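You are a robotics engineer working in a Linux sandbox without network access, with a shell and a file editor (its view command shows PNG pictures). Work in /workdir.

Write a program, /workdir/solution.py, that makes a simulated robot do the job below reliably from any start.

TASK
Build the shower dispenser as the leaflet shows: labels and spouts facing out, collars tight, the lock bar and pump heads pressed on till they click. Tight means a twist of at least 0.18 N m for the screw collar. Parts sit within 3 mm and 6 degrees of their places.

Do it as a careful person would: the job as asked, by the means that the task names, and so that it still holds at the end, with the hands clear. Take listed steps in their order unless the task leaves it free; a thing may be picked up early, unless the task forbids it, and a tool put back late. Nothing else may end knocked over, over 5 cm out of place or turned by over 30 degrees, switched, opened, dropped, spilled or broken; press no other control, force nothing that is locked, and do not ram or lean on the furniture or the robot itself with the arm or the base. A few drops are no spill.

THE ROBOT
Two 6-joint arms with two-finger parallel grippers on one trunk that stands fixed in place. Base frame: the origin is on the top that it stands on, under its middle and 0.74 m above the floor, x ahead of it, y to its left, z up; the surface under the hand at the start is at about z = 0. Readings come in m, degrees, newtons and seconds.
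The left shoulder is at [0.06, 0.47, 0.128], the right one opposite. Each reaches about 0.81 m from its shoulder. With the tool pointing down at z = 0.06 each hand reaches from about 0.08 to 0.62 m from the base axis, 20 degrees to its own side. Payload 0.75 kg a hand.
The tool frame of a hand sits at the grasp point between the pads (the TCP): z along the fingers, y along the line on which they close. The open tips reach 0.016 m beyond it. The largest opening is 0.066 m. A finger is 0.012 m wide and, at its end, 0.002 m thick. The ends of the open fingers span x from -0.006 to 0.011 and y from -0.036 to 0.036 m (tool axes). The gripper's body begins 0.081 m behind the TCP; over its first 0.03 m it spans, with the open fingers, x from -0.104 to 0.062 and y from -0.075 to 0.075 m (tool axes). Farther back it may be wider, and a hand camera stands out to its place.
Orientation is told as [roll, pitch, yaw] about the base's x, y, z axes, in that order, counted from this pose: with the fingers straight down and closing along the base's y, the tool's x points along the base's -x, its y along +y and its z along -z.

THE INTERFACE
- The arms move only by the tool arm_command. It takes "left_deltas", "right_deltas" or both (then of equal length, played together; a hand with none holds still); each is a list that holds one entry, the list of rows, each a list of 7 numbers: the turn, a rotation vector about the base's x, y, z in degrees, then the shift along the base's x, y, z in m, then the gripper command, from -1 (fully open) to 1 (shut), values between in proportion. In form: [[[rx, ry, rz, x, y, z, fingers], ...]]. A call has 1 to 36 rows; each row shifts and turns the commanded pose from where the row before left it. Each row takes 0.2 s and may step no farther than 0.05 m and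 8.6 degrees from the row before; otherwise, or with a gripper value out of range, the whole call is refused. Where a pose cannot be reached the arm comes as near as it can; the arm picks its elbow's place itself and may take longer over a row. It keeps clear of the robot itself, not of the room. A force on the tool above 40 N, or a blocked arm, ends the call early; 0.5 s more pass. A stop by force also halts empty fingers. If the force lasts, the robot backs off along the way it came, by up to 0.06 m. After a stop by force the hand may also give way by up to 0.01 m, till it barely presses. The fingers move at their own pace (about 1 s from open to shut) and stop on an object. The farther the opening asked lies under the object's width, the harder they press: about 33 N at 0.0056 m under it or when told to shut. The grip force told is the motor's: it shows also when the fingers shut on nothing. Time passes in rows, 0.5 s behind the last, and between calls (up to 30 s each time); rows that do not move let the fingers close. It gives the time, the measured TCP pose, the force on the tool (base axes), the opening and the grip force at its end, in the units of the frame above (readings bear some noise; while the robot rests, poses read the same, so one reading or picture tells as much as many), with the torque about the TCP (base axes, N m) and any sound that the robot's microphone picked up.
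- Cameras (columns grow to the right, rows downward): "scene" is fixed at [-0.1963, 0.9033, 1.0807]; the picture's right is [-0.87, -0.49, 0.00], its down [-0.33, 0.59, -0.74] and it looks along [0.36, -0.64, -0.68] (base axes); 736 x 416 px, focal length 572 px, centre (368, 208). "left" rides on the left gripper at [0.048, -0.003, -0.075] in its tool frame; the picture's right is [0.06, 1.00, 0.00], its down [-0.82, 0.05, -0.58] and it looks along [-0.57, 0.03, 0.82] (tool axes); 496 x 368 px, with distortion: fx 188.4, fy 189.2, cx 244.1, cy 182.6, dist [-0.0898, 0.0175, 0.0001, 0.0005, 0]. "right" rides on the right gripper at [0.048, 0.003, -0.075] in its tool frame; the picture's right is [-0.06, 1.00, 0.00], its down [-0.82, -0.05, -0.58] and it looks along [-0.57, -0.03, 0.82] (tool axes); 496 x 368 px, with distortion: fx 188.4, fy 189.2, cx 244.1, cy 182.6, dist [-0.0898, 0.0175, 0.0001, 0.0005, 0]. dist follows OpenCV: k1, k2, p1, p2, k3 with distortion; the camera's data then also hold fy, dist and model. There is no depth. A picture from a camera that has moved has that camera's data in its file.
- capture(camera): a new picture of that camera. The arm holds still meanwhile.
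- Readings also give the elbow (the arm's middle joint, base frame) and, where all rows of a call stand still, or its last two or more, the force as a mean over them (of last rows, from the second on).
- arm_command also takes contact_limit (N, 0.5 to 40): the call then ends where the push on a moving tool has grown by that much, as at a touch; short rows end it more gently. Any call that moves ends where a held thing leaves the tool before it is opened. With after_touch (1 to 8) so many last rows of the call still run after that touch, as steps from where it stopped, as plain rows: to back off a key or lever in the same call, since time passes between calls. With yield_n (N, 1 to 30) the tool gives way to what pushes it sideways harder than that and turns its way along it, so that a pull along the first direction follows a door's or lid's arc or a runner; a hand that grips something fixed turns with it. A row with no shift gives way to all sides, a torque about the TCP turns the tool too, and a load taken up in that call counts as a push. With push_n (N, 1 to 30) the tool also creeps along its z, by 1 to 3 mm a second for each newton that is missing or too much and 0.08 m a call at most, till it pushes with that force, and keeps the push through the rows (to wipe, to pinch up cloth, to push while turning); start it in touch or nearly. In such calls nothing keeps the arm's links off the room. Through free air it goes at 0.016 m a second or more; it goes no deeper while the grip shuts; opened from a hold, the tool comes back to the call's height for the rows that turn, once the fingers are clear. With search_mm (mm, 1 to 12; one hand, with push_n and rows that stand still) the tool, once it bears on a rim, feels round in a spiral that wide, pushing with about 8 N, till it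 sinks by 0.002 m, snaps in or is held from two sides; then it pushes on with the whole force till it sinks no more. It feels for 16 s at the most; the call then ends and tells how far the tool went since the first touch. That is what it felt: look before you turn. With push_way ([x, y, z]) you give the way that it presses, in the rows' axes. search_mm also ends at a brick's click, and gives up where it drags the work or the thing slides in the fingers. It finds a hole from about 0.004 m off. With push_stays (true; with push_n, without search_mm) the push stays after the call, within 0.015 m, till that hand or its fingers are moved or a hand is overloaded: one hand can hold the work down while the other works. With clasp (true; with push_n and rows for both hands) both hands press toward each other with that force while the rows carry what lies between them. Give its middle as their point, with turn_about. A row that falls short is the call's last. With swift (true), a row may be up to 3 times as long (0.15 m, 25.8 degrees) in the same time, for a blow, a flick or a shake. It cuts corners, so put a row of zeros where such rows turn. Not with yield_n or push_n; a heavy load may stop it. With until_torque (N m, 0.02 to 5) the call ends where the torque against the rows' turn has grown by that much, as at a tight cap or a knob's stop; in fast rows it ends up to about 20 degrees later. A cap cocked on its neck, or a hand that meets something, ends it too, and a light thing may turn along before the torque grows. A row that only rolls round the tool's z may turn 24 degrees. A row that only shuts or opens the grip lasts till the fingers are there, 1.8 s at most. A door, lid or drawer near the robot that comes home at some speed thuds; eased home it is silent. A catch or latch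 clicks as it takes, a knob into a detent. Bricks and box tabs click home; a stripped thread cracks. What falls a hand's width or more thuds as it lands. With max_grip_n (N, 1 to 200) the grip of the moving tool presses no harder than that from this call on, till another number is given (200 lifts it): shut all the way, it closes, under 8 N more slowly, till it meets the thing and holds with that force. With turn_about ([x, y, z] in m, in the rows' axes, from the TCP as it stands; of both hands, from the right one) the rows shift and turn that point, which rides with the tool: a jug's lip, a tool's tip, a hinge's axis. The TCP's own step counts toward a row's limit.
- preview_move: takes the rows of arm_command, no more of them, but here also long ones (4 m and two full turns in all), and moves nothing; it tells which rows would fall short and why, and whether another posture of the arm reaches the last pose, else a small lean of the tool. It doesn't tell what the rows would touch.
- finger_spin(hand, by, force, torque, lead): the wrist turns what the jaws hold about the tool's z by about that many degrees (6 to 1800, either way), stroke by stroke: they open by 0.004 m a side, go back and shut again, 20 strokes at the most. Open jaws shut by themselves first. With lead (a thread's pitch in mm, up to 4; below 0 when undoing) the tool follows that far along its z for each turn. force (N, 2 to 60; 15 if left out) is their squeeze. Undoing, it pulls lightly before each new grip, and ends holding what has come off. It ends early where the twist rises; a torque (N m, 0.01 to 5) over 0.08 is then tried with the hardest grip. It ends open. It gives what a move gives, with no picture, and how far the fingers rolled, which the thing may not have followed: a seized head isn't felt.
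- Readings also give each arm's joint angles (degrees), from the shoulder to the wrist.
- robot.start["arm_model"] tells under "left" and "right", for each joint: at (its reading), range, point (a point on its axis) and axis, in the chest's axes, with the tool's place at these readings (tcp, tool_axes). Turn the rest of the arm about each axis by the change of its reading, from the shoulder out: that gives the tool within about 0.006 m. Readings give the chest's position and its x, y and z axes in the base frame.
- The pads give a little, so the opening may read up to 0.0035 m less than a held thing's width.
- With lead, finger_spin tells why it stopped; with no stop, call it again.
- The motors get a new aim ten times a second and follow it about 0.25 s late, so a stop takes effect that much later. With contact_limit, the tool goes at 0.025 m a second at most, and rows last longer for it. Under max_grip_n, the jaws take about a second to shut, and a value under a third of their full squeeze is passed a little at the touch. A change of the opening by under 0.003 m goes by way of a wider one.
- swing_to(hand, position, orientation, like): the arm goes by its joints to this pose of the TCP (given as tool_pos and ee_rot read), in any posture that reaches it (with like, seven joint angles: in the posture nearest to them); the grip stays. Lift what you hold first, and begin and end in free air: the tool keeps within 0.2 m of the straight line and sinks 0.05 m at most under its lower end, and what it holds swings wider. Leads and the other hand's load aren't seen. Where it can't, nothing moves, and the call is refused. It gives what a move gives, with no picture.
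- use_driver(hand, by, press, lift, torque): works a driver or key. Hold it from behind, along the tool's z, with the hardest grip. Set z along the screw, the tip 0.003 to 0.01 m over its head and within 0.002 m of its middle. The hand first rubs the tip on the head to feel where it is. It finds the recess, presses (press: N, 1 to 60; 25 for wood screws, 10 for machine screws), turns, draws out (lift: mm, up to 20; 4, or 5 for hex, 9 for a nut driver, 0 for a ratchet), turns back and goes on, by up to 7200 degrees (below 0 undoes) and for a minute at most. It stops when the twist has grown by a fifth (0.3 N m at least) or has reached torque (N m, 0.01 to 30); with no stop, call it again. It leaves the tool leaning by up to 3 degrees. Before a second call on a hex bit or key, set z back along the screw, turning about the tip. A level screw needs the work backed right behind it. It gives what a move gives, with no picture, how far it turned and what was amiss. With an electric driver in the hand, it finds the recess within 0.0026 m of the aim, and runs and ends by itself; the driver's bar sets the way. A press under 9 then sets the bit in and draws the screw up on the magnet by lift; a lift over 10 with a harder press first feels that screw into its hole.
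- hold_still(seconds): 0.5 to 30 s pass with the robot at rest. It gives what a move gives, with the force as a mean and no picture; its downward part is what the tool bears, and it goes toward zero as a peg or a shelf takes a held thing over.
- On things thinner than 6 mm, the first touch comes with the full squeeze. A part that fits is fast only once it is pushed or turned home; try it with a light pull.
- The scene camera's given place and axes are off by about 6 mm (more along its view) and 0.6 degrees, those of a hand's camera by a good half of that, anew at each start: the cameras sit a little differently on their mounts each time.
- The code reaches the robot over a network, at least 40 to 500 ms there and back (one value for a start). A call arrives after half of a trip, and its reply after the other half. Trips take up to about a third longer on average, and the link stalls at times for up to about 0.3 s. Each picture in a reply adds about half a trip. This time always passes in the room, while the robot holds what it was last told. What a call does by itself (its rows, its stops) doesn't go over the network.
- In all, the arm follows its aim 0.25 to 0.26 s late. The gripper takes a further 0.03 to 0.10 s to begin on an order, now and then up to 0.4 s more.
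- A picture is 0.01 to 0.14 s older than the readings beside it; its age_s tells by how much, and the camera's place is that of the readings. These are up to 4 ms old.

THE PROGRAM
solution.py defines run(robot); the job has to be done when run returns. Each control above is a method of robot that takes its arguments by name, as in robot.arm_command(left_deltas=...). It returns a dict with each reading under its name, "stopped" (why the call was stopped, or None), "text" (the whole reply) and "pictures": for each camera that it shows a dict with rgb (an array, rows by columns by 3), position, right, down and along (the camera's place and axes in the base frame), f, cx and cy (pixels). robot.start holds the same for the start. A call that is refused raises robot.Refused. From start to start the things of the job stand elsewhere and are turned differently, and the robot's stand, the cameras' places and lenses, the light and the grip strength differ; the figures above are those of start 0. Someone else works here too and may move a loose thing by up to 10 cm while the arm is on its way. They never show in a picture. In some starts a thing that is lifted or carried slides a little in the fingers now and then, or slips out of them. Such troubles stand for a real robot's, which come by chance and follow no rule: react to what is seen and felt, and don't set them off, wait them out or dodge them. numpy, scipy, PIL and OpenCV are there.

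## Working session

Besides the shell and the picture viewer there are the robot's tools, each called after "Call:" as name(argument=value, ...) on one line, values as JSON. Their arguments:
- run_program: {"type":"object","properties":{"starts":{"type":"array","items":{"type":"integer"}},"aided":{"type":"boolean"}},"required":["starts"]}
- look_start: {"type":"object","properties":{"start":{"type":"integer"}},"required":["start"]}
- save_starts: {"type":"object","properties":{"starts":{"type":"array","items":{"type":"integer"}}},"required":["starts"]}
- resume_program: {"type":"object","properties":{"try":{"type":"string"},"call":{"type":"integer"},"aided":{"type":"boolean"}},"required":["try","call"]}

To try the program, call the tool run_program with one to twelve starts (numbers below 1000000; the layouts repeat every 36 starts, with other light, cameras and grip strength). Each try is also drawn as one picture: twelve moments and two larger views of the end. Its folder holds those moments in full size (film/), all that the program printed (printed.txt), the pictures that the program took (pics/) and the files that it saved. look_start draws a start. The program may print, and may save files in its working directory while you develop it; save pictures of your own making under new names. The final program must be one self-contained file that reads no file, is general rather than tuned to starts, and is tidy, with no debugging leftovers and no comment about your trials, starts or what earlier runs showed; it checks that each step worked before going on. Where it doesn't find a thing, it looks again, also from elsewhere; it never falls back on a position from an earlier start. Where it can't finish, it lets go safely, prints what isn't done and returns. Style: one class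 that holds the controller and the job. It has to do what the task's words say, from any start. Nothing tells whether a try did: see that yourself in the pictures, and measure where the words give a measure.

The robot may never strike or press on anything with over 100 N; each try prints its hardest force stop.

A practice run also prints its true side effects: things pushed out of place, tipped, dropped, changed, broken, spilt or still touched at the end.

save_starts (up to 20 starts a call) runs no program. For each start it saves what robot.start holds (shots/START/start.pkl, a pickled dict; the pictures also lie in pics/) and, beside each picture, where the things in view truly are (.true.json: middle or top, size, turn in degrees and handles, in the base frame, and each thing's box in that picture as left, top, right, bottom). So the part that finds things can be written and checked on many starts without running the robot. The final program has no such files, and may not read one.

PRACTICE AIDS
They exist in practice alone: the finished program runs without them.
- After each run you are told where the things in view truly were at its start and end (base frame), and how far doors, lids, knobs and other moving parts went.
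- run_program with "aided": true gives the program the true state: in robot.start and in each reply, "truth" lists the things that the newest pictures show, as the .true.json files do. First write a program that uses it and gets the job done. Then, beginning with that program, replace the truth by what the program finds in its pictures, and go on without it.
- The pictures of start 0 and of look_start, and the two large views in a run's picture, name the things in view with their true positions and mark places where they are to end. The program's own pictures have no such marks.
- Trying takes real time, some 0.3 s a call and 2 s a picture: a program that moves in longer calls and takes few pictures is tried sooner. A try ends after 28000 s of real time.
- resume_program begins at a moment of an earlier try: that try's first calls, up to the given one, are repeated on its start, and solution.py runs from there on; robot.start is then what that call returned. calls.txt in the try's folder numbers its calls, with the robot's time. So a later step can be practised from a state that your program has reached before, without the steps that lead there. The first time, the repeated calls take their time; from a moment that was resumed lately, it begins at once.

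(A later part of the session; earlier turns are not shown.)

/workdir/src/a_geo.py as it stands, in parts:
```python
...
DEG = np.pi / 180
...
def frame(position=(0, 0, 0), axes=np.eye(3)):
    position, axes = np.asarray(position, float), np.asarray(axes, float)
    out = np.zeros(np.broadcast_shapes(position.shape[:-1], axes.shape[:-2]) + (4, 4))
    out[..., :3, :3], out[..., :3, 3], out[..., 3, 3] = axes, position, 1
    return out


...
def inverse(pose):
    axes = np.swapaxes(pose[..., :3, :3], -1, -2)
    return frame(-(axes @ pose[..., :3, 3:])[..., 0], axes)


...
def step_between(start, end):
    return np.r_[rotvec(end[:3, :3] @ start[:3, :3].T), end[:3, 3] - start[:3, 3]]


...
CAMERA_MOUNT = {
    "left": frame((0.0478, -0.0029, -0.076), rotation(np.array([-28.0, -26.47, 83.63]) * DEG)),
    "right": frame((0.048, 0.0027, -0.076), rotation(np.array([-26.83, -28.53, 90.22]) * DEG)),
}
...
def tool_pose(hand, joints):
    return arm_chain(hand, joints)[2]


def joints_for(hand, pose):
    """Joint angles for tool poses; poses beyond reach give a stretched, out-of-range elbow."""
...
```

Call:
run_program(starts=[1,3,4,6,8,11,13,17,22,24,31,33], aided=true)

```text
start 1: the program ran to its end; ended at 119 s after 74 calls; force stops 0; side effects: none; picture: runs/008_start1/film.png
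truly, at the start (base frame, m): orange dispenser bottle middle [0.404, 0.105, 0.071], turned -105.0 degrees; dip tube pump middle [0.395, -0.33, 0.094], turned -90.0 degrees; white dispenser bottle middle [0.363, 0.39, 0.071], turned -141.0 degrees; dip tube pump middle [0.395, -0.39, 0.094], turned -90.0 degrees; green dispenser bottle middle [0.452, -0.107, 0.071], turned -31.0 degrees; dip tube pump middle [0.395, -0.45, 0.094], turned -90.0 degrees; screw collar middle [0.184, -0.038, 0.009], turned 48.0 degrees; pump head middle [0.312, -0.427, 0.011], turned 112.0 degrees; screw collar middle [0.252, -0.502, 0.009], turned -121.0 degrees; pump head middle [0.19, -0.223, 0.011], turned 171.0 degrees; screw collar middle [0.371, -0.146, 0.009], turned 125.0 degrees; pump head middle [0.424, -0.191, 0.011], turned 180.0 degrees; lock bar middle [0.264, 0.357, 0.014], turned 97.0 degrees; leaflet middle [0.629, -0.147, 0.133], turned -89.0 degrees
truly, at the end (base frame, m): orange dispenser bottle middle [0.404, 0.105, 0.071], turned -105.0 degrees; dip tube pump middle [0.395, -0.33, 0.094], turned -90.0 degrees; white dispenser bottle middle [0.363, 0.39, 0.071], turned -141.0 degrees; dip tube pump middle [0.395, -0.39, 0.094], turned -90.0 degrees; green dispenser bottle middle [0.452, -0.107, 0.071], turned -31.0 degrees; dip tube pump middle [0.395, -0.45, 0.094], turned -90.0 degrees; screw collar middle [0.184, -0.038, 0.009], turned 48.0 degrees; pump head middle [0.312, -0.427, 0.011], turned 112.0 degrees; screw collar middle [0.252, -0.502, 0.009], turned -121.0 degrees; pump head middle [0.19, -0.223, 0.011], turned 171.0 degrees; screw collar middle [0.371, -0.146, 0.009], turned 125.0 degrees; pump head middle [0.424, -0.191, 0.011], turned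 180.0 degrees; lock bar middle [0.264, 0.357, 0.014], turned 97.0 degrees; leaflet middle [0.629, -0.147, 0.133], turned -89.0 degrees
2.9 clock: 2.9
left_tool_pos: [0.3016, 0.4187, 0.2666]
left_ee_rot: [-1.0, 0.2, -89.9]
left_force: [4.5, -1.5, 2.8]
left_torque: [-0.04, 0.05, 0.05]
left_opening: 0.0661
left_grip_force: 0.0
left_joint angles: [12.0, -20.1, 0.0, 103.2, -0.1, 98.0, -77.9]
left_elbow: [0.0156, 0.4804, 0.4318]
right_tool_p
5.8 
118.5 139.54512119293213 []

start 3: the program ran to its end; ended at 84 s after 74 calls; force stops 0; side effects: none; picture: runs/008_start3/film.png
truly, at the start (base frame, m): orange dispenser bottle middle [0.322, 0.157, 0.071], turned 119.0 degrees; dip tube pump middle [0.345, -0.18, 0.094], turned -90.0 degrees; white dispenser bottle middle [0.343, 0.443, 0.071], turned 60.0 degrees; dip tube pump middle [0.345, -0.24, 0.094], turned -90.0 degrees; green dispenser bottle middle [0.282, 0.306, 0.071], turned -179.0 degrees; dip tube pump middle [0.345, -0.3, 0.094], turned -90.0 degrees; screw collar middle [0.371, 0.049, 0.009], turned -33.0 degrees; pump head middle [0.206, -0.383, 0.011], turned -86.0 degrees; screw collar middle [0.086, 0.01, 0.009], turned -86.0 degrees; pump head middle [0.448, -0.205, 0.011], turned -127.0 degrees; screw collar middle [0.356, -0.054, 0.009], turned 127.0 degrees; pump head middle [0.123, -0.101, 0.011], turned 22.0 degrees; lock bar middle [0.057, 0.231, 0.003], turned 170.0 degrees; leaflet middle [0.601, 0.013, 0.133], turned -88.0 degrees
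truly, at the end (base frame, m): orange dispenser bottle middle [0.322, 0.157, 0.071], turned 119.0 degrees; dip tube pump middle [0.345, -0.18, 0.094], turned -90.0 degrees; white dispenser bottle middle [0.343, 0.443, 0.071], turned 60.0 degrees; dip tube pump middle [0.345, -0.24, 0.094], turned -90.0 degrees; green dispenser bottle middle [0.282, 0.306, 0.071], turned -179.0 degrees; dip tube pump middle [0.345, -0.3, 0.094], turned -90.0 degrees; screw collar middle [0.371, 0.049, 0.009], turned -33.0 degrees; pump head middle [0.206, -0.383, 0.011], turned -86.0 degrees; screw collar middle [0.086, 0.01, 0.009], turned -86.0 degrees; pump head middle [0.448, -0.205, 0.011], turned -127.0 degrees; screw collar middle [0.356, -0.054, 0.009], turned 127.0 degrees; pump head middle [0.123, -0.101, 0.011], turned 22.0 degrees; lock bar middle [0.057, 0.231, 0.003], turned 170.0 degrees
2.4 clock: 2.4
left_tool_pos: [0.3011, 0.4199, 0.2666]
left_ee_rot: [-0.9, 0.2, -89.9]
left_force: [3.0, -1.1, 3.4]
left_torque: [0.04, 0.18, 0.02]
left_opening: 0.066
left_grip_force: 0.1
left_joint angles: [11.8, -20.3, 0.0, 103.4, -0.1, 97.9, -78.2]
left_elbow: [0.0116, 0.4804, 0.4286]
right_tool_pos
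4.9 
84.3 118.01989030838013 []

start 4: the program ran to its end; ended at 89 s after 74 calls; force stops 0; side effects: none; picture: runs/008_start4/film.png
truly, at the start (base frame, m): orange dispenser bottle middle [0.259, 0.149, 0.071], turned -122.0 degrees; dip tube pump middle [0.345, -0.38, 0.094], turned -90.0 degrees; white dispenser bottle middle [0.151, -0.007, 0.071], turned -25.0 degrees; dip tube pump middle [0.345, -0.44, 0.094], turned -90.0 degrees; green dispenser bottle middle [0.368, -0.047, 0.071], turned 66.0 degrees; dip tube pump middle [0.345, -0.5, 0.094], turned -90.0 degrees; screw collar middle [0.353, -0.32, 0.009], turned -155.0 degrees; pump head middle [0.386, -0.131, 0.011], turned -98.0 degrees; screw collar middle [0.424, -0.293, 0.009], turned -101.0 degrees; pump head middle [0.124, -0.125, 0.011], turned -178.0 degrees; screw collar middle [0.197, -0.625, 0.009], turned -88.0 degrees; pump head middle [0.351, -0.201, 0.011], turned -120.0 degrees; lock bar middle [0.189, 0.288, 0.014], turned -9.0 degrees; leaflet middle [0.576, -0.19, 0.133], turned -88.0 degrees
truly, at the end (base frame, m): orange dispenser bottle middle [0.259, 0.149, 0.071], turned -122.0 degrees; dip tube pump middle [0.345, -0.38, 0.094], turned -90.0 degrees; white dispenser bottle middle [0.151, -0.007, 0.071], turned -25.0 degrees; dip tube pump middle [0.345, -0.44, 0.094], turned -90.0 degrees; green dispenser bottle middle [0.368, -0.047, 0.071], turned 66.0 degrees; dip tube pump middle [0.345, -0.5, 0.094], turned -90.0 degrees; screw collar middle [0.353, -0.32, 0.009], turned -155.0 degrees; pump head middle [0.386, -0.131, 0.011], turned -98.0 degrees; screw collar middle [0.424, -0.293, 0.009], turned -101.0 degrees; pump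 head middle [0.124, -0.125, 0.011], turned -178.0 degrees; screw collar middle [0.197, -0.625, 0.009], turned -88.0 degrees; pump head middle [0.351, -0.201, 0.011], turned -120.0 degrees; lock bar middle [0.189, 0.288, 0.014], turned -9.0 degrees; leaflet middle [0.576, -0.19, 0.133], turned -88.0 degrees
1.8 clock: 1.8
left_tool_pos: [0.3015, 0.4199, 0.2665]
left_ee_rot: [-0.9, 0.2, -89.4]
left_force: [4.2, -0.5, 2.9]
left_torque: [-0.02, 0.12, 0.0]
left_opening: 0.066
left_grip_force: 0.1
left_joint angles: [11.7, -20.2, 0.0, 103.3, -0.1, 97.8, -77.7]
left_elbow: [0.0119, 0.4805, 0.4285]
right_tool_pos
4.0 
89.4 114.49474048614502 []

start 6: the program ran to its end; ended at 84 s after 74 calls; force stops 0; side effects: none; picture: runs/008_start6/film.png
truly, at the start (base frame, m): orange dispenser bottle middle [0.201, 0.259, 0.071], turned -66.0 degrees; dip tube pump middle [0.395, -0.13, 0.094], turned -90.0 degrees; white dispenser bottle middle [0.375, 0.234, 0.071], turned 69.0 degrees; dip tube pump middle [0.395, -0.19, 0.094], turned -90.0 degrees; green dispenser bottle middle [0.374, 0.035, 0.071], turned -92.0 degrees; dip tube pump middle [0.395, -0.25, 0.094], turned -90.0 degrees; screw collar middle [0.17, 0.045, 0.009], turned 117.0 degrees; pump head middle [0.599, -0.203, 0.011], turned -98.0 degrees; screw collar middle [0.486, -0.003, 0.009], turned -35.0 degrees; pump head middle [0.187, -0.045, 0.011], turned 18.0 degrees; screw collar middle [0.116, -0.134, 0.009], turned 92.0 degrees; pump head middle [0.381, -0.344, 0.011], turned -4.0 degrees; lock bar middle [0.494, 0.204, 0.003], turned -76.0 degrees; leaflet middle [0.664, 0.057, 0.133], turned -90.0 degrees
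truly, at the end (base frame, m): orange dispenser bottle middle [0.201, 0.259, 0.071], turned -66.0 degrees; dip tube pump middle [0.395, -0.13, 0.094], turned -90.0 degrees; white dispenser bottle middle [0.375, 0.234, 0.071], turned 69.0 degrees; dip tube pump middle [0.395, -0.19, 0.094], turned -90.0 degrees; green dispenser bottle middle [0.374, 0.035, 0.071], turned -92.0 degrees; dip tube pump middle [0.395, -0.25, 0.094], turned -90.0 degrees; screw collar middle [0.17, 0.045, 0.009], turned 117.0 degrees; pump head middle [0.599, -0.203, 0.011], turned -98.0 degrees; screw collar middle [0.486, -0.003, 0.009], turned -35.0 degrees; pump head middle [0.187, -0.045, 0.011], turned 18.0 degrees; screw collar middle [0.116, -0.134, 0.009], turned 92.0 degrees; pump head middle [0.381, -0.344, 0.011], turned -4.0 degrees; lock bar middle [0.494, 0.204, 0.003], turned -76.0 degrees
2.4 clock: 2.4
left_tool_pos: [0.3012, 0.4194, 0.2656]
left_ee_rot: [-1.2, 0.2, -89.9]
left_force: [4.8, -1.4, 3.0]
left_torque: [0.05, 0.18, 0.0]
left_opening: 0.0663
left_grip_force: 0.0
left_joint angles: [11.8, -20.1, 0.0, 103.4, 0.0, 98.0, -78.2]
left_elbow: [0.0156, 0.4822, 0.4337]
right_tool_pos:
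4.2 
83.8 114.19049072265625 []

start 8: the program ran to its end; ended at 118 s after 74 calls; force stops 0; side effects: none; picture: runs/008_start8/film.png
truly, at the start (base frame, m): orange dispenser bottle middle [0.108, 0.047, 0.071], turned 75.0 degrees; dip tube pump middle [0.345, -0.28, 0.094], turned -90.0 degrees; white dispenser bottle middle [0.377, 0.092, 0.071], turned -38.0 degrees; dip tube pump middle [0.345, -0.34, 0.094], turned -90.0 degrees; green dispenser bottle middle [0.112, -0.081, 0.071], turned -74.0 degrees; dip tube pump middle [0.345, -0.4, 0.094], turned -90.0 degrees; screw collar middle [0.215, -0.321, 0.009], turned -86.0 degrees; pump head middle [0.2, -0.234, 0.011], turned 87.0 degrees; screw collar middle [0.427, -0.284, 0.009], turned 61.0 degrees; pump head middle [0.362, -0.075, 0.011], turned 180.0 degrees; screw collar middle [0.293, -0.502, 0.009], turned 175.0 degrees; pump head middle [0.365, -0.197, 0.011], turned 103.0 degrees; lock bar middle [0.149, 0.249, 0.015], turned -99.0 degrees; leaflet middle [0.605, -0.109, 0.133], turned -87.0 degrees
truly, at the end (base frame, m): orange dispenser bottle middle [0.108, 0.047, 0.071], turned 75.0 degrees; dip tube pump middle [0.345, -0.28, 0.094], turned -90.0 degrees; white dispenser bottle middle [0.377, 0.092, 0.071], turned -38.0 degrees; dip tube pump middle [0.345, -0.34, 0.094], turned -90.0 degrees; green dispenser bottle middle [0.112, -0.081, 0.071], turned -74.0 degrees; dip tube pump middle [0.345, -0.4, 0.094], turned -90.0 degrees; screw collar middle [0.215, -0.321, 0.009], turned -86.0 degrees; pump head middle [0.2, -0.234, 0.011], turned 87.0 degrees; screw collar middle [0.427, -0.284, 0.009], turned 61.0 degrees; pump head middle [0.362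, -0.075, 0.011], turned 180.0 degrees; screw collar middle [0.293, -0.502, 0.009], turned 175.0 degrees; pump head middle [0.365, -0.197, 0.011], turned 103.0 degrees; lock bar middle [0.149, 0.249, 0.015], turned -99.0 degrees; leaflet middle [0.605, -0.109, 0.133], turned -87.0 degrees
2.0 clock: 2.0
left_tool_pos: [0.3022, 0.4203, 0.2667]
left_ee_rot: [-1.2, 0.3, -89.5]
left_force: [6.1, -0.6, 2.7]
left_torque: [-0.02, 0.08, -0.01]
left_opening: 0.066
left_grip_force: 0.0
left_joint angles: [11.7, -19.9, 0.0, 103.0, -0.1, 98.1, -77.9]
left_elbow: [0.0139, 0.478, 0.4289]
right_tool_po
4.6 
117.3 136.50033140182495 []

start 11: the program ran to its end; ended at 97 s after 74 calls; force stops 0; side effects: none; picture: runs/008_start11/film.png
truly, at the start (base frame, m): orange dispenser bottle middle [0.069, 0.106, 0.071], turned 97.0 degrees; dip tube pump middle [0.395, -0.23, 0.094], turned -90.0 degrees; white dispenser bottle middle [0.4, 0.319, 0.071], turned -15.0 degrees; dip tube pump middle [0.395, -0.29, 0.094], turned -90.0 degrees; green dispenser bottle middle [0.438, 0.215, 0.071], turned 84.0 degrees; dip tube pump middle [0.395, -0.35, 0.094], turned -90.0 degrees; screw collar middle [0.087, -0.085, 0.009], turned 141.0 degrees; pump head middle [0.155, 0.077, 0.011], turned -165.0 degrees; screw collar middle [0.269, -0.301, 0.009], turned -132.0 degrees; pump head middle [0.221, -0.178, 0.011], turned -169.0 degrees; screw collar middle [0.339, -0.269, 0.009], turned -122.0 degrees; pump head middle [0.539, -0.358, 0.011], turned -66.0 degrees; lock bar middle [0.293, 0.3, 0.01], turned 97.0 degrees; leaflet middle [0.599, -0.088, 0.133], turned -72.0 degrees
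truly, at the end (base frame, m): orange dispenser bottle middle [0.069, 0.106, 0.071], turned 97.0 degrees; dip tube pump middle [0.395, -0.23, 0.094], turned -90.0 degrees; white dispenser bottle middle [0.4, 0.319, 0.071], turned -15.0 degrees; dip tube pump middle [0.395, -0.29, 0.094], turned -90.0 degrees; green dispenser bottle middle [0.438, 0.215, 0.071], turned 84.0 degrees; dip tube pump middle [0.395, -0.35, 0.094], turned -90.0 degrees; screw collar middle [0.087, -0.085, 0.009], turned 141.0 degrees; pump head middle [0.155, 0.077, 0.011], turned -165.0 degrees; screw collar middle [0.269, -0.301, 0.009], turned -132.0 degrees; pump head middle [0.221, -0.178, 0.011], turned -169.0 degrees; screw collar middle [0.339, -0.269, 0.009], turned -122.0 degrees; pump head middle [0.539, -0.358, 0.011], turned -66.0 degrees; lock bar middle [0.293, 0.3, 0.01], turned 97.0 degrees; leaflet middle [0.599, -0.088, 0.133], turned -72.0 degrees
2.6 clock: 2.6
left_tool_pos: [0.3016, 0.4189, 0.2662]
left_ee_rot: [-0.8, 0.2, -89.8]
left_force: [4.6, -0.9, 1.6]
left_torque: [-0.01, -0.08, 0.04]
left_opening: 0.0662
left_grip_force: 0.1
left_joint angles: [12.0, -20.3, 0.0, 103.4, 0.0, 97.7, -77.8]
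left_elbow: [0.0092, 0.4779, 0.4309]
right_tool_p
5.3 
96.5 120.04598665237427 []

start 13: the program ran to its end; ended at 84 s after 74 calls; force stops 0; side effects: none; picture: runs/008_start13/film.png
truly, at the start (base frame, m): orange dispenser bottle middle [0.049, 0.189, 0.071], turned 53.0 degrees; dip tube pump middle [0.395, -0.33, 0.094], turned -90.0 degrees; white dispenser bottle middle [0.421, 0.306, 0.071], turned 125.0 degrees; dip tube pump middle [0.395, -0.39, 0.094], turned -90.0 degrees; green dispenser bottle middle [0.409, 0.066, 0.071], turned -72.0 degrees; dip tube pump middle [0.395, -0.45, 0.094], turned -90.0 degrees; screw collar middle [0.323, -0.388, 0.009], turned -36.0 degrees; pump head middle [0.422, -0.007, 0.011], turned 109.0 degrees; screw collar middle [0.383, -0.088, 0.009], turned 138.0 degrees; pump head middle [0.211, -0.292, 0.011], turned 95.0 degrees; screw collar middle [0.412, -0.227, 0.009], turned -155.0 degrees; pump head middle [0.2, -0.217, 0.011], turned -74.0 degrees; lock bar middle [0.155, 0.006, 0.003], turned -77.0 degrees
truly, at the end (base frame, m): orange dispenser bottle middle [0.049, 0.189, 0.071], turned 53.0 degrees; dip tube pump middle [0.395, -0.33, 0.094], turned -90.0 degrees; white dispenser bottle middle [0.421, 0.306, 0.071], turned 125.0 degrees; dip tube pump middle [0.395, -0.39, 0.094], turned -90.0 degrees; green dispenser bottle middle [0.409, 0.066, 0.071], turned -72.0 degrees; dip tube pump middle [0.395, -0.45, 0.094], turned -90.0 degrees; screw collar middle [0.323, -0.388, 0.009], turned -36.0 degrees; pump head middle [0.422, -0.007, 0.011], turned 109.0 degrees; screw collar middle [0.383, -0.088, 0.009], turned 138.0 degrees; pump head middle [0.211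, -0.292, 0.011], turned 95.0 degrees; screw collar middle [0.412, -0.227, 0.009], turned -155.0 degrees; pump head middle [0.2, -0.217, 0.011], turned -74.0 degrees; lock bar middle [0.155, 0.006, 0.003], turned -77.0 degrees
1.8 clock: 1.8
left_tool_pos: [0.3012, 0.4206, 0.2659]
left_ee_rot: [-0.8, 0.2, -89.4]
left_force: [4.6, -1.2, 2.8]
left_torque: [0.07, 0.12, 0.01]
left_opening: 0.0659
left_grip_force: 0.0
left_joint angles: [11.6, -20.4, 0.0, 103.5, 0.0, 97.7, -77.9]
left_elbow: [0.0112, 0.4801, 0.4314]
right_tool_pos
3.6 
83.8 119.34877800941467 []

start 17: the program ran to its end; ended at 96 s after 74 calls; force stops 0; side effects: none; picture: runs/008_start17/film.png
truly, at the start (base frame, m): orange dispenser bottle middle [0.03, 0.218, 0.071], turned 1.0 degrees; dip tube pump middle [0.395, -0.13, 0.094], turned -90.0 degrees; white dispenser bottle middle [0.366, 0.297, 0.071], turned 67.0 degrees; dip tube pump middle [0.395, -0.19, 0.094], turned -90.0 degrees; green dispenser bottle middle [0.33, 0.46, 0.071], turned 84.0 degrees; dip tube pump middle [0.395, -0.25, 0.094], turned -90.0 degrees; screw collar middle [0.208, 0.146, 0.009], turned 89.0 degrees; pump head middle [0.389, 0.038, 0.011], turned 37.0 degrees; screw collar middle [0.071, 0.112, 0.009], turned -41.0 degrees; pump head middle [0.214, 0.05, 0.011], turned 113.0 degrees; screw collar middle [0.139, 0.043, 0.009], turned 26.0 degrees; pump head middle [0.174, -0.179, 0.011], turned -22.0 degrees; lock bar middle [0.481, 0.193, 0.003], turned 82.0 degrees; leaflet middle [0.662, 0.201, 0.133], turned -90.0 degrees
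truly, at the end (base frame, m): orange dispenser bottle middle [0.03, 0.218, 0.071], turned 1.0 degrees; dip tube pump middle [0.395, -0.13, 0.094], turned -90.0 degrees; white dispenser bottle middle [0.366, 0.297, 0.071], turned 67.0 degrees; dip tube pump middle [0.395, -0.19, 0.094], turned -90.0 degrees; green dispenser bottle middle [0.33, 0.46, 0.071], turned 84.0 degrees; dip tube pump middle [0.395, -0.25, 0.094], turned -90.0 degrees; screw collar middle [0.208, 0.146, 0.009], turned 89.0 degrees; pump head middle [0.389, 0.038, 0.011], turned 37.0 degrees; screw collar middle [0.071, 0.112, 0.009], turned -41.0 degrees; pump head middle [0.214, 0.05, 0.011], turned 113.0 degrees; screw collar middle [0.139, 0.043, 0.009], turned 26.0 degrees; pump head middle [0.174, -0.179, 0.011], turned -22.0 degrees; lock bar middle [0.481, 0.193, 0.003], turned 82.0 degrees; leaflet middle [0.662, 0.201, 0.133], turned -90.0 degrees
2.4 clock: 2.4
left_tool_pos: [0.3016, 0.4192, 0.266]
left_ee_rot: [-1.2, 0.4, -89.8]
left_force: [3.3, 0.5, 2.1]
left_torque: [0.08, 0.1, 0.04]
left_opening: 0.066
left_grip_force: 0.0
left_joint angles: [12.0, -20.0, 0.0, 103.2, -0.2, 98.1, -77.9]
left_elbow: [0.0171, 0.4813, 0.4309]
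right_tool_pos: [
4.3 
95.7 117.39517211914062 []

start 22: the program ran to its end; ended at 93 s after 74 calls; force stops 0; side effects: none; picture: runs/008_start22/film.png
truly, at the start (base frame, m): orange dispenser bottle middle [0.303, 0.63, 0.071], turned -105.0 degrees; dip tube pump middle [0.395, -0.13, 0.094], turned -90.0 degrees; white dispenser bottle middle [0.452, 0.371, 0.071], turned 104.0 degrees; dip tube pump middle [0.395, -0.19, 0.094], turned -90.0 degrees; green dispenser bottle middle [0.443, 0.145, 0.071], turned -46.0 degrees; dip tube pump middle [0.395, -0.25, 0.094], turned -90.0 degrees; screw collar middle [0.17, -0.284, 0.009], turned -171.0 degrees; pump head middle [0.189, 0.195, 0.011], turned -2.0 degrees; screw collar middle [0.235, -0.058, 0.009], turned 143.0 degrees; pump head middle [0.055, -0.245, 0.011], turned 109.0 degrees; screw collar middle [0.364, -0.372, 0.009], turned 131.0 degrees; pump head middle [0.043, -0.114, 0.011], turned 45.0 degrees; lock bar middle [0.174, 0.299, 0.013], turned -175.0 degrees; leaflet middle [0.639, 0.165, 0.133], turned -91.0 degrees
truly, at the end (base frame, m): orange dispenser bottle middle [0.303, 0.63, 0.071], turned -105.0 degrees; dip tube pump middle [0.395, -0.13, 0.094], turned -90.0 degrees; white dispenser bottle middle [0.452, 0.371, 0.071], turned 104.0 degrees; dip tube pump middle [0.395, -0.19, 0.094], turned -90.0 degrees; green dispenser bottle middle [0.443, 0.145, 0.071], turned -46.0 degrees; dip tube pump middle [0.395, -0.25, 0.094], turned -90.0 degrees; screw collar middle [0.17, -0.284, 0.009], turned -171.0 degrees; pump head middle [0.189, 0.195, 0.011], turned -2.0 degrees; screw collar middle [0.235, -0.058, 0.009], turned 143.0 degrees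; pump head middle [0.055, -0.245, 0.011], turned 109.0 degrees; screw collar middle [0.364, -0.372, 0.009], turned 131.0 degrees; pump head middle [0.043, -0.114, 0.011], turned 45.0 degrees; lock bar middle [0.174, 0.299, 0.013], turned -175.0 degrees; leaflet middle [0.639, 0.165, 0.133], turned -91.0 degrees
2.5 clock: 2.5
left_tool_pos: [0.3015, 0.4189, 0.2668]
left_ee_rot: [-1.0, 0.2, -89.8]
left_force: [4.3, -1.8, 3.4]
left_torque: [0.06, 0.18, 0.02]
left_opening: 0.0662
left_grip_force: 0.1
left_joint angles: [11.9, -20.2, 0.0, 103.3, 0.0, 97.9, -78.0]
left_elbow: [0.011, 0.4793, 0.43]
right_tool_pos: [
4.4 
92.9 113.81918549537659 []

start 24: the program ran to its end; ended at 109 s after 74 calls; force stops 0; side effects: none; picture: runs/008_start24/film.png
truly, at the start (base frame, m): orange dispenser bottle middle [0.327, 0.405, 0.071], turned -180.0 degrees; dip tube pump middle [0.395, -0.13, 0.094], turned -90.0 degrees; white dispenser bottle middle [0.205, 0.398, 0.071], turned -98.0 degrees; dip tube pump middle [0.395, -0.19, 0.094], turned -90.0 degrees; green dispenser bottle middle [0.381, 0.241, 0.071], turned 19.0 degrees; dip tube pump middle [0.395, -0.25, 0.094], turned -90.0 degrees; screw collar middle [0.256, -0.31, 0.009], turned -54.0 degrees; pump head middle [0.418, 0.071, 0.011], turned 175.0 degrees; screw collar middle [0.503, -0.047, 0.009], turned 4.0 degrees; pump head middle [0.529, -0.163, 0.011], turned 64.0 degrees; screw collar middle [0.325, -0.14, 0.009], turned 105.0 degrees; pump head middle [0.049, -0.096, 0.011], turned -4.0 degrees; lock bar middle [0.174, 0.035, 0.003], turned -99.0 degrees; leaflet middle [0.587, 0.208, 0.133], turned -94.0 degrees
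truly, at the end (base frame, m): orange dispenser bottle middle [0.327, 0.405, 0.071], turned -180.0 degrees; dip tube pump middle [0.395, -0.13, 0.094], turned -90.0 degrees; white dispenser bottle middle [0.205, 0.398, 0.071], turned -98.0 degrees; dip tube pump middle [0.395, -0.19, 0.094], turned -90.0 degrees; green dispenser bottle middle [0.381, 0.241, 0.071], turned 19.0 degrees; dip tube pump middle [0.395, -0.25, 0.094], turned -90.0 degrees; screw collar middle [0.256, -0.31, 0.009], turned -54.0 degrees; pump head middle [0.418, 0.071, 0.011], turned 175.0 degrees; screw collar middle [0.503, -0.047, 0.009], turned 4.0 degrees; pump head middle [0.529, -0.163, 0.011], turned 64.0 degrees; screw collar middle [0.325, -0.14, 0.009], turned 105.0 degrees; pump head middle [0.049, -0.096, 0.011], turned -4.0 degrees; lock bar middle [0.174, 0.035, 0.003], turned -99.0 degrees; leaflet middle [0.587, 0.208, 0.133], turned -94.0 degrees
2.6 clock: 2.6
left_tool_pos: [0.3015, 0.4198, 0.2661]
left_ee_rot: [-1.0, 0.3, -89.8]
left_force: [4.9, -1.9, 3.2]
left_torque: [0.08, 0.14, -0.01]
left_opening: 0.066
left_grip_force: 0.0
left_joint angles: [11.8, -20.2, 0.0, 103.3, -0.1, 97.9, -78.1]
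left_elbow: [0.0131, 0.4779, 0.4295]
right_tool_po
5.5 
109.0 123.96281504631042 []

start 31: the program ran to its end; ended at 101 s after 74 calls; force stops 0; side effects: none; picture: runs/008_start31/film.png
truly, at the start (base frame, m): orange dispenser bottle middle [0.382, 0.255, 0.071], turned -138.0 degrees; dip tube pump middle [0.345, -0.23, 0.094], turned -90.0 degrees; white dispenser bottle middle [0.361, 0.023, 0.071], turned 140.0 degrees; dip tube pump middle [0.345, -0.29, 0.094], turned -90.0 degrees; green dispenser bottle middle [0.083, 0.301, 0.071], turned -111.0 degrees; dip tube pump middle [0.345, -0.35, 0.094], turned -90.0 degrees; screw collar middle [0.441, -0.095, 0.009], turned 42.0 degrees; pump head middle [0.403, -0.208, 0.011], turned 108.0 degrees; screw collar middle [0.149, 0.096, 0.009], turned -1.0 degrees; pump head middle [0.56, -0.276, 0.011], turned 121.0 degrees; screw collar middle [0.111, -0.2, 0.009], turned -61.0 degrees; pump head middle [0.258, -0.32, 0.011], turned -155.0 degrees; lock bar middle [0.153, 0.188, 0.011], turned -172.0 degrees; leaflet middle [0.584, 0.022, 0.133], turned -89.0 degrees
truly, at the end (base frame, m): orange dispenser bottle middle [0.382, 0.255, 0.071], turned -138.0 degrees; dip tube pump middle [0.345, -0.23, 0.094], turned -90.0 degrees; white dispenser bottle middle [0.361, 0.023, 0.071], turned 140.0 degrees; dip tube pump middle [0.345, -0.29, 0.094], turned -90.0 degrees; green dispenser bottle middle [0.083, 0.301, 0.071], turned -111.0 degrees; dip tube pump middle [0.345, -0.35, 0.094], turned -90.0 degrees; screw collar middle [0.441, -0.095, 0.009], turned 42.0 degrees; pump head middle [0.403, -0.208, 0.011], turned 108.0 degrees; screw collar middle [0.149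, 0.096, 0.009], turned -1.0 degrees; pump head middle [0.56, -0.276, 0.011], turned 121.0 degrees; screw collar middle [0.111, -0.2, 0.009], turned -61.0 degrees; pump head middle [0.258, -0.32, 0.011], turned -155.0 degrees; lock bar middle [0.153, 0.188, 0.011], turned -172.0 degrees
2.7 clock: 2.7
left_tool_pos: [0.3017, 0.4191, 0.2668]
left_ee_rot: [-0.9, 0.4, -90.0]
left_force: [3.7, -1.3, 3.3]
left_torque: [0.11, 0.22, -0.01]
left_opening: 0.0657
left_grip_force: 0.1
left_joint angles: [12.0, -20.2, 0.0, 103.3, -0.2, 97.9, -78.0]
left_elbow: [0.0125, 0.478, 0.4319]
right_tool_po
5.3 
100.8 123.60541987419128 []

start 33: the program ran to its end; ended at 110 s after 74 calls; force stops 0; side effects: none; picture: runs/008_start33/film.png
truly, at the start (base frame, m): orange dispenser bottle middle [0.454, -0.054, 0.071], turned -39.0 degrees; dip tube pump middle [0.395, -0.23, 0.094], turned -90.0 degrees; white dispenser bottle middle [0.134, 0.347, 0.071], turned -167.0 degrees; dip tube pump middle [0.395, -0.29, 0.094], turned -90.0 degrees; green dispenser bottle middle [0.15, -0.036, 0.071], turned -134.0 degrees; dip tube pump middle [0.395, -0.35, 0.094], turned -90.0 degrees; screw collar middle [0.193, 0.056, 0.009], turned -161.0 degrees; pump head middle [0.203, -0.107, 0.011], turned 72.0 degrees; screw collar middle [0.389, 0.042, 0.009], turned -16.0 degrees; pump head middle [0.233, -0.46, 0.011], turned -72.0 degrees; screw collar middle [0.428, -0.415, 0.009], turned 114.0 degrees; pump head middle [0.366, -0.487, 0.011], turned 52.0 degrees; lock bar middle [0.295, 0.502, 0.003], turned -8.0 degrees; leaflet middle [0.651, -0.035, 0.133], turned -88.0 degrees
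truly, at the end (base frame, m): orange dispenser bottle middle [0.454, -0.054, 0.071], turned -39.0 degrees; dip tube pump middle [0.395, -0.23, 0.094], turned -90.0 degrees; white dispenser bottle middle [0.134, 0.347, 0.071], turned -167.0 degrees; dip tube pump middle [0.395, -0.29, 0.094], turned -90.0 degrees; green dispenser bottle middle [0.15, -0.036, 0.071], turned -134.0 degrees; dip tube pump middle [0.395, -0.35, 0.094], turned -90.0 degrees; screw collar middle [0.193, 0.056, 0.009], turned -161.0 degrees; screw collar middle [0.389, 0.042, 0.009], turned -16.0 degrees; pump head middle [0.233, -0.46, 0.011], turned -72.0 degrees; screw collar middle [0.428, -0.415, 0.009], turned 114.0 degrees; pump head middle [0.366, -0.487, 0.011], turned 52.0 degrees; lock bar middle [0.295, 0.502, 0.003], turned -8.0 degrees
2.8 clock: 2.8
left_tool_pos: [0.3011, 0.4185, 0.2661]
left_ee_rot: [-1.0, 0.3, -89.8]
left_force: [4.5, -1.4, 2.5]
left_torque: [-0.02, 0.17, -0.01]
left_opening: 0.0659
left_grip_force: 0.0
left_joint angles: [12.1, -20.2, 0.0, 103.3, -0.1, 97.9, -77.8]
left_elbow: [0.0139, 0.48, 0.431]
right_tool_pos
5.4 
109.7 125.33550453186035 []
```

```bash
cd /workdir; cat > dev/t.py <<'E'
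import sys;sys.path.insert(0,'src')
from a_geo import *
import pickle,glob
np.set_printoptions(suppress=True,linewidth=200,precision=2)
D=[pickle.load(open(f,'rb'))[1] for f in sorted(glob.glob('runs/008_*/log.pkl'))]
prev={}
for i in range(len(D[0])):
    m=D[0][i];h=m['h'];e=np.array([d[i]['c']-d[i]['q'] for d in D])/DEG
    dq=m['c']-prev.get(h,m['c']);prev[h]=m['c']
    print(h[0],m['tag'],(m['c']/DEG).round().astype(int),''.join('+' if x>.02 else '-' if x<-.02 else '0' for x in dq),e.mean(0),e.std(0))
print(np.array([[(d[i]['c']-d[i]['q'])/DEG*(-1)**i for i in range(16,20)] for d in D]).mean(1))
E
python3 dev/t.py
```

```text
l swing [-12 -21 103   0  98  78] 000000 [ 0.09 -0.87  0.01 -0.04 -0.16  0.34] [0.16 0.13 0.14 0.07 0.13 0.14]
r swing [ 12 -21 103   0  98 -78] 000000 [-0.07 -0.85  0.01  0.06 -0.21 -0.23] [0.19 0.11 0.12 0.07 0.14 0.16]
l move [  7 -22 111   0  91  97] +0+0-+ [ 0.21 -0.76 -0.1  -0.04 -0.22  0.34] [0.27 0.17 0.18 0.11 0.17 0.31]
l move [-28 -16 106   0  90  62] -+-00- [-0.16  0.07 -1.02 -0.02 -0.13 -0.11] [0.31 0.19 0.19 0.08 0.15 0.31]
l move [-53   1  88   0  91  37] -+-00- [-0.07 -0.18 -0.9  -0.03  0.19 -0.11] [0.22 0.18 0.25 0.1  0.14 0.29]
l move [-64  29  47   0 104  26] -+-0+- [ 0.14 -0.15 -1.25 -0.04  0.42 -0.07] [0.17 0.38 0.68 0.1  0.34 0.17]
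l move [-67  24  58  -7  77  18] --+--- [-0.08 -2.01  0.08 -0.19 -0.51 -0.1 ] [0.13 0.37 0.65 0.15 0.36 0.19]
l move [-78  22  53  15 109  77] ---+++ [-0.14 -1.69 -0.99  0.24  0.4   0.19] [0.11 0.16 0.31 0.13 0.24 0.15]
l move [-57  17  66   0  97 113] +-+--+ [-0.11 -1.73 -0.07 -0.23 -0.23  0.31] [0.11 0.18 0.36 0.13 0.2  0.21]
l move [-51 -26 114   0  92 119] +-+0-+ [ 0.1  -0.62 -0.29 -0.13 -0.01  0.18] [0.37 0.17 0.17 0.08 0.15 0.4 ]
l move [-66 -16 106   0  90 -46] -+-0-- [-0.14 -0.01 -0.93 -0.05 -0.14 -0.35] [0.1  0.14 0.14 0.09 0.17 0.17]
l move [-63  24  56   0 101 -63] ++-0+- [ 0.09 -0.22 -1.06 -0.    0.24 -0.34] [0.14 0.24 0.35 0.08 0.32 0.18]
l move [-63  11  71  22  86 -63] 0-++-0 [ 0.   -1.72  0.05  0.41 -0.34 -0.19] [0.1  0.21 0.35 0.16 0.26 0.11]
l move [-40  13  73   6  87 -40] +++-0+ [-0.16 -0.33 -0.3  -0.12  0.15  0.  ] [0.12 0.17 0.47 0.16 0.18 0.18]
l move [-4 -6 97  1 80 -4] +-+--+ [-0.02 -1.44  0.08 -0.16 -0.33 -0.02] [0.24 0.28 0.37 0.14 0.23 0.28]
l move [-48   0  88   0  91  12] -+-0++ [-0.18  0.06 -1.26 -0.03  0.38 -0.06] [0.21 0.21 0.38 0.08 0.33 0.22]
l wig [-47   2  87   2  93  13] 0+-+++ [-0.02 -0.02 -1.11  0.17  0.26  0.01] [0.17 0.17 0.36 0.09 0.3  0.18]
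l wig [-49  -1  90  -1  90  10] --+--- [-0.15 -1.3  -0.07 -0.16 -0.32 -0.31] [0.11 0.17 0.33 0.09 0.24 0.14]
l wig [-47   2  87   2  93  13] ++-+++ [-0.07 -0.07 -1.    0.2   0.17 -0.02] [0.13 0.21 0.25 0.13 0.16 0.2 ]
l wig [-49  -1  90  -1  90  10] --+--- [-0.14 -1.33  0.01 -0.12 -0.29 -0.32] [0.11 0.14 0.3  0.09 0.26 0.21]
l move [-15 -15 105   0  90  45] +-++0+ [-0.   -0.91 -0.09  0.13  0.14  0.04] [0.21 0.16 0.31 0.1  0.25 0.27]
l wig [-14 -14 103   2  92  47] 0+-+++ [-0.09 -0.01 -0.95  0.17  0.21 -0.15] [0.2  0.16 0.23 0.1  0.18 0.19]
l wig [-16 -17 106  -1  89  44] --+--- [-0.31 -1.04 -0.04 -0.15 -0.29 -0.37] [0.17 0.17 0.2  0.11 0.21 0.21]
l wig [-14 -14 103   2  92  47] ++-+++ [-0.09 -0.02 -0.99  0.2   0.24 -0.16] [0.15 0.14 0.17 0.13 0.14 0.22]
l wig [-16 -17 106  -1  89  44] --+--- [-0.23 -1.05 -0.08 -0.17 -0.25 -0.3 ] [0.16 0.14 0.22 0.11 0.16 0.13]
r move [ -7 -22 111   0  91 -97] -0+0-- [-0.23 -0.82  0.02  0.03 -0.18 -0.28] [0.13 0.11 0.24 0.12 0.16 0.17]
r move [ 28 -16 106   0  90 -62] ++-00+ [ 0.14 -0.1  -0.94  0.03 -0.07  0.12] [0.22 0.27 0.29 0.08 0.22 0.27]
r move [ 53   1  88   0  91 -37] ++-00+ [ 0.11 -0.16 -0.96  0.01  0.25  0.18] [0.18 0.22 0.42 0.1  0.28 0.19]
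r move [ 64  29  47   0 104 -26] ++-0++ [-0.1  -0.07 -1.34  0.01  0.39  0.09] [0.17 0.28 0.49 0.1  0.29 0.2 ]
r move [ 67  24  58   7  77 -18] +-++-+ [ 0.09 -1.88 -0.21  0.21 -0.29  0.16] [0.15 0.25 0.48 0.17 0.31 0.25]
r move [ 78  22  53 -15 109 -77] +---+- [ 0.13 -1.77 -0.8  -0.3   0.23 -0.18] [0.08 0.21 0.35 0.11 0.17 0.16]
r move [  57   17   66    0   97 -113] --++-- [-0.   -1.69 -0.14  0.26 -0.12 -0.21] [0.1  0.13 0.26 0.13 0.25 0.16]
r move [  51  -26  114    0   92 -119] --+0-- [-0.23 -0.81  0.02  0.21 -0.15 -0.2 ] [0.31 0.25 0.21 0.11 0.27 0.35]
r move [ 66 -16 106   0  90  46] ++-0-+ [ 0.31 -0.02 -0.92 -0.03 -0.16  0.49] [0.12 0.08 0.11 0.09 0.12 0.18]
r move [ 63  24  56   0 101  63] -+-0++ [-0.03  0.07 -1.51 -0.05  0.47  0.33] [0.17 0.32 0.56 0.09 0.39 0.18]
r move [ 63  11  71 -22  86  63] 0-+--0 [-0.01 -1.53 -0.2  -0.35 -0.2   0.09] [0.09 0.2  0.38 0.14 0.32 0.2 ]
r move [40 13 73 -6 87 40] -+++0- [ 0.12 -0.34 -0.22  0.12  0.12 -0.04] [0.22 0.26 0.3  0.11 0.15 0.22]
r move [ 4 -6 97 -1 80  4] --++-- [ 0.1  -1.44  0.15  0.12 -0.34  0.16] [0.21 0.25 0.3  0.14 0.2  0.22]
r move [ 48   0  88   0  91 -12] ++-0+- [ 0.12  0.09 -1.25  0.04  0.36 -0.  ] [0.12 0.22 0.39 0.07 0.31 0.22]
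r wig [ 49   2  90   1  93 -10] 0+++++ [ 0.19  0.08 -0.28  0.23  0.33  0.33] [0.13 0.21 0.31 0.1  0.21 0.14]
r wig [ 47  -1  87  -2  90 -13] ------ [-0.1  -1.26 -1.02 -0.11 -0.31 -0.06] [0.15 0.18 0.31 0.09 0.14 0.23]
r wig [ 49   2  90   1  93 -10] ++++++ [ 0.13 -0.   -0.17  0.24  0.27  0.24] [0.11 0.14 0.16 0.13 0.12 0.19]
r wig [ 47  -1  87  -2  90 -13] ------ [-0.08 -1.24 -1.08 -0.1  -0.29  0.07] [0.11 0.22 0.27 0.09 0.21 0.13]
r move [ 15 -15 105   0  90 -45] --++0- [-0.04 -1.    0.14  0.19  0.07  0.1 ] [0.21 0.22 0.26 0.1  0.18 0.26]
r wig [ 16 -14 106   1  92 -44] 0+++++ [ 0.28 -0.03  0.13  0.25  0.08  0.4 ] [0.22 0.24 0.22 0.09 0.16 0.3 ]
r wig [ 14 -17 103  -2  89 -47] ------ [ 0.09 -1.01 -0.83 -0.19 -0.41  0.16] [0.21 0.17 0.29 0.12 0.16 0.26]
r wig [ 16 -14 106   1  92 -44] ++++++ [ 0.25  0.05 -0.06  0.25  0.27  0.33] [0.2  0.11 0.23 0.11 0.28 0.22]
r wig [ 14 -17 103  -2  89 -47] ------ [ 0.02 -0.86 -1.06 -0.15 -0.3   0.16] [0.21 0.17 0.21 0.1  0.2  0.29]
[[ 0.09  0.58 -0.48  0.15  0.14  0.05]
 [-0.02  0.6  -0.45  0.07  0.26  0.2 ]
 [ 0.05  0.63 -0.55  0.18  0.26  0.19]
 [ 0.04  0.73 -0.65  0.15  0.47  0.21]
 [ 0.12  0.62 -0.49  0.13  0.2   0.16]
 [ 0.03  0.59 -0.46  0.29  0.13  0.01]
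 [ 0.03  0.57 -0.41  0.17  0.24  0.25]
 [ 0.04  0.61 -0.48  0.19  0.25  0.07]
 [ 0.01  0.67 -0.59  0.24  0.35  0.04]
 [-0.02  0.74 -0.62  0.2   0.29  0.1 ]
 [ 0.17  0.61 -0.43  0.05  0.24  0.39]
 [ 0.07  0.66 -0.52  0.16  0.3   0.21]]
```

```bash
cd /workdir; cat > dev/t.py <<'E'
import sys;sys.path.insert(0,'src')
from a_geo import *
import pickle,glob
np.set_printoptions(suppress=True,linewidth=200,precision=2)
A=[pickle.load(open(f,'rb')) for f in sorted(glob.glob('runs/008_*/log.pkl'))]
for a in A[:3]:
    L,mv,_=a
    for i,l in enumerate(L[:9]):
        m=mv[2+i];h=m['h'];r=l['r'];ja=np.array(r[h+'_joint angles'])[[0,1,3,4,5,6]]*[-1,1,1,-1,1,-1]
        p=l['pic'];C=frame(p['position'],np.c_[p['right'],p['down'],p['along']]);qc=joints_for(h,C@inverse(CAMERA_MOUNT[h]))
        print('cmd-q',(m['c']-m['q'])/DEG,'q-ja',m['q']/DEG-ja,'cam-q',(qc-m['q'])/DEG,'mm',step_between(tool_pose(h,m['c']),tool_pose(h,m['q']))[3:]*1e3)
    print()
print(p['position'],p['right'],r['left_tool_pos'],r['left_ee_rot'])
E
python3 dev/t.py
```

```text
cmd-q [ 0.35 -0.79 -0.24 -0.14 -0.16  0.55] q-ja [-0.03 -0.06  0.03 -0.06  0.02 -0.13] cam-q [ 0.05 -0.04 -0.01 -0.08  0.08  0.08] mm [ 0.2 -1.  -4.6]
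cmd-q [ 0.37  0.28 -1.12 -0.08 -0.46  0.38] q-ja [-0.02 -0.06 -0.03 -0.02 -0.01 -0.12] cam-q [ 0.08 -0.03 -0.01 -0.12  0.01  0.04] mm [-6.   1.6 -4.5]
cmd-q [ 0.23 -0.37 -0.81  0.02  0.05  0.34] q-ja [-0.05 -0.04  0.03 -0.02  0.05 -0.06] cam-q [ 0.07 -0.02  0.   -0.07 -0.02  0.07] mm [-2.4  0.6 -6.6]
cmd-q [-0.08 -0.81  0.08  0.01 -0.38 -0.37] q-ja [-0.01 -0.16  0.12 -0.01 -0.04 -0.01] cam-q [ 0.02  0.05 -0.15 -0.05  0.07 -0.03] mm [ 0.7 -0.  -6.5]
cmd-q [-0.23 -2.2   0.47 -0.07 -0.68 -0.29] q-ja [-0.02 -0.14  0.16 -0.   -0.07 -0.06] cam-q [-0.03  0.12 -0.26 -0.02 -0.02 -0.18] mm [  3.3  -1.7 -18.7]
cmd-q [-0.11 -1.94 -0.88  0.19  0.38  0.27] q-ja [-0.04 -0.13  0.09 -0.07 -0.04 -0.12] cam-q [ 0.05 -0.01 -0.12 -0.12  0.02  0.08] mm [  1.2  -3.7 -19.4]
cmd-q [ 0.1  -1.65  0.29 -0.22 -0.5   0.67] q-ja [-0.03 -0.04 -0.13  0.02  0.22 -0.1 ] cam-q [ 0.07 -0.02 -0.   -0.17 -0.05  0.04] mm [  1.1  -1.7 -11.2]
cmd-q [ 0.79 -0.56 -0.2  -0.16  0.05  0.99] q-ja [-0.02 -0.12  0.07 -0.04  0.06 -0.01] cam-q [ 0.12  0.05 -0.07 -0.15  0.05  0.1 ] mm [-1.6 -2.  -3.2]
cmd-q [ 0.03  0.2  -0.99  0.02 -0.06 -0.07] q-ja [ 0.02 -0.15  0.01  0.08 -0.01  0.02] cam-q [-0.21  0.1  -0.02  0.01  0.09 -0.15] mm [-1.8  3.6 -4.2]

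cmd-q [-0.14 -0.71  0.04  0.17 -0.36 -0.04] q-ja [ 0.06 -0.04 -0.05 -0.07  0.12 -0.04] cam-q [ 0.09 -0.07  0.17  0.02 -0.15  0.06] mm [ 0.2  0.  -2.8]
cmd-q [-0.16  0.23 -1.11 -0.06 -0.06 -0.06] q-ja [ 0.02 -0.11 -0.04 -0.04  0.09 -0.08] cam-q [ 0.1  -0.03  0.12 -0.02 -0.19  0.07] mm [-3.5  3.  -4.7]
cmd-q [-0.18  0.06 -1.05 -0.11  0.19 -0.18] q-ja [-0.03 -0.07  0.06  0.01  0.01 -0.13] cam-q [ 0.03 -0.05  0.13  0.   -0.13  0.02] mm [-0.6  3.3 -5.1]
cmd-q [ 0.04 -0.13 -0.92 -0.17  0.24 -0.1 ] q-ja [-0.02 -0.13  0.11 -0.03 -0.07  0.01] cam-q [ 0.01 -0.06  0.12 -0.01 -0.07 -0.08] mm [-0.2  1.  -5.8]
cmd-q [-0.15 -2.27  0.64 -0.32 -0.89  0.03] q-ja [ 0.   -0.07  0.    0.05  0.04  0.01] cam-q [-0.04 -0.04  0.14  0.02 -0.15 -0.11] mm [  3.3  -1.5 -18.7]
cmd-q [-0.16 -1.49 -1.08  0.2   0.44  0.26] q-ja [ 0.01 -0.08  0.1  -0.08  0.1  -0.01] cam-q [ 0.06 -0.08  0.14 -0.04 -0.15 -0.02] mm [  1.3  -2.4 -16.9]
cmd-q [-0.19 -1.51 -0.4  -0.14  0.02  0.28] q-ja [-0.04 -0.07  0.06 -0.06  0.11 -0.01] cam-q [ 0.06 -0.08  0.13 -0.1  -0.07 -0.04] mm [  2.5  -0.2 -13.7]
cmd-q [-0.14 -0.59 -0.26 -0.05 -0.05 -0.05] q-ja [ 0.02 -0.19  0.02 -0.05  0.06 -0.08] cam-q [ 0.11  0.08  0.01 -0.05 -0.04  0.05] mm [ 0.6  0.4 -3.6]
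cmd-q [-0.08 -0.06 -0.87 -0.19 -0.28 -0.19] q-ja [-0.07 -0.09  0.09  0.09  0.   -0.16] cam-q [ 0.02 -0.03  0.05 -0.01  0.02  0.03] mm [-0.6  4.  -4.8]

cmd-q [ 0.33 -0.87 -0.06 -0.04 -0.27  0.53] q-ja [-0.01 -0.08  0.05 -0.06  0.03 -0.  ] cam-q [ 0.07  0.01  0.04  0.01 -0.14  0.16] mm [ 0.6 -1.2 -4. ]
cmd-q [-0.08  0.32 -1.21 -0.05 -0.27  0.03] q-ja [ 0.03 -0.1   0.06 -0.05  0.    0.03] cam-q [ 0.05 -0.02  0.14  0.04 -0.15  0.1 ] mm [-4.8  3.2 -4.8]
cmd-q [-0.18 -0.32 -0.94 -0.01  0.26 -0.38] q-ja [ 0.07 -0.1   0.05 -0.09  0.04  0.06] cam-q [ 0.01 -0.08  0.2   0.04 -0.22  0.03] mm [-0.1  2.1 -6.9]
cmd-q [-0.11 -0.02 -1.61  0.01  0.51 -0.3 ] q-ja [ 0.03 -0.15  0.2  -0.01 -0.03  0.02] cam-q [ 0.01 -0.09  0.26  0.09 -0.2   0.04] mm [ 0.   2.1 -8.3]
cmd-q [-0.34 -2.41  0.69  0.03 -0.82 -0.41] q-ja [-0.01 -0.12  0.04 -0.    0.07 -0.04] cam-q [-0.03  0.01  0.07  0.06 -0.16  0.01] mm [  4.1  -1.9 -19.5]
cmd-q [-0.26 -1.74 -0.81  0.37  0.13  0.02] q-ja [ 0.01 -0.03  0.03 -0.05  0.01  0.03] cam-q [ 0.07 -0.15  0.3  -0.   -0.2   0.05] mm [  1.4  -2.4 -17.6]
cmd-q [-0.19 -1.89 -0.03  0.   -0.13  0.2 ] q-ja [ 0.06 -0.09  0.1  -0.1   0.06 -0.03] cam-q [ 0.05 -0.03  0.11 -0.02 -0.07  0.11] mm [  2.7  -1.5 -14.8]
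cmd-q [ 0.14 -0.76 -0.03 -0.01 -0.23  0.14] q-ja [ 0.03 -0.02  0.    0.01  0.05 -0.06] cam-q [ 0.16  0.01  0.12 -0.09 -0.14  0.17] mm [-0.1 -0.7 -3.1]
cmd-q [-0.14 -0.22 -0.61  0.09 -0.37 -0.25] q-ja [-0.01 -0.13  0.03  0.01 -0.   -0.  ] cam-q [-0.06  0.03  0.12  0.09 -0.07 -0.03] mm [-0.9  2.9 -4.2]

[0.12 0.24 0.31] [0.29 0.96 0.02] [0.1691, 0.2229, 0.2308] [0.8, 0.9, -20.1]
```

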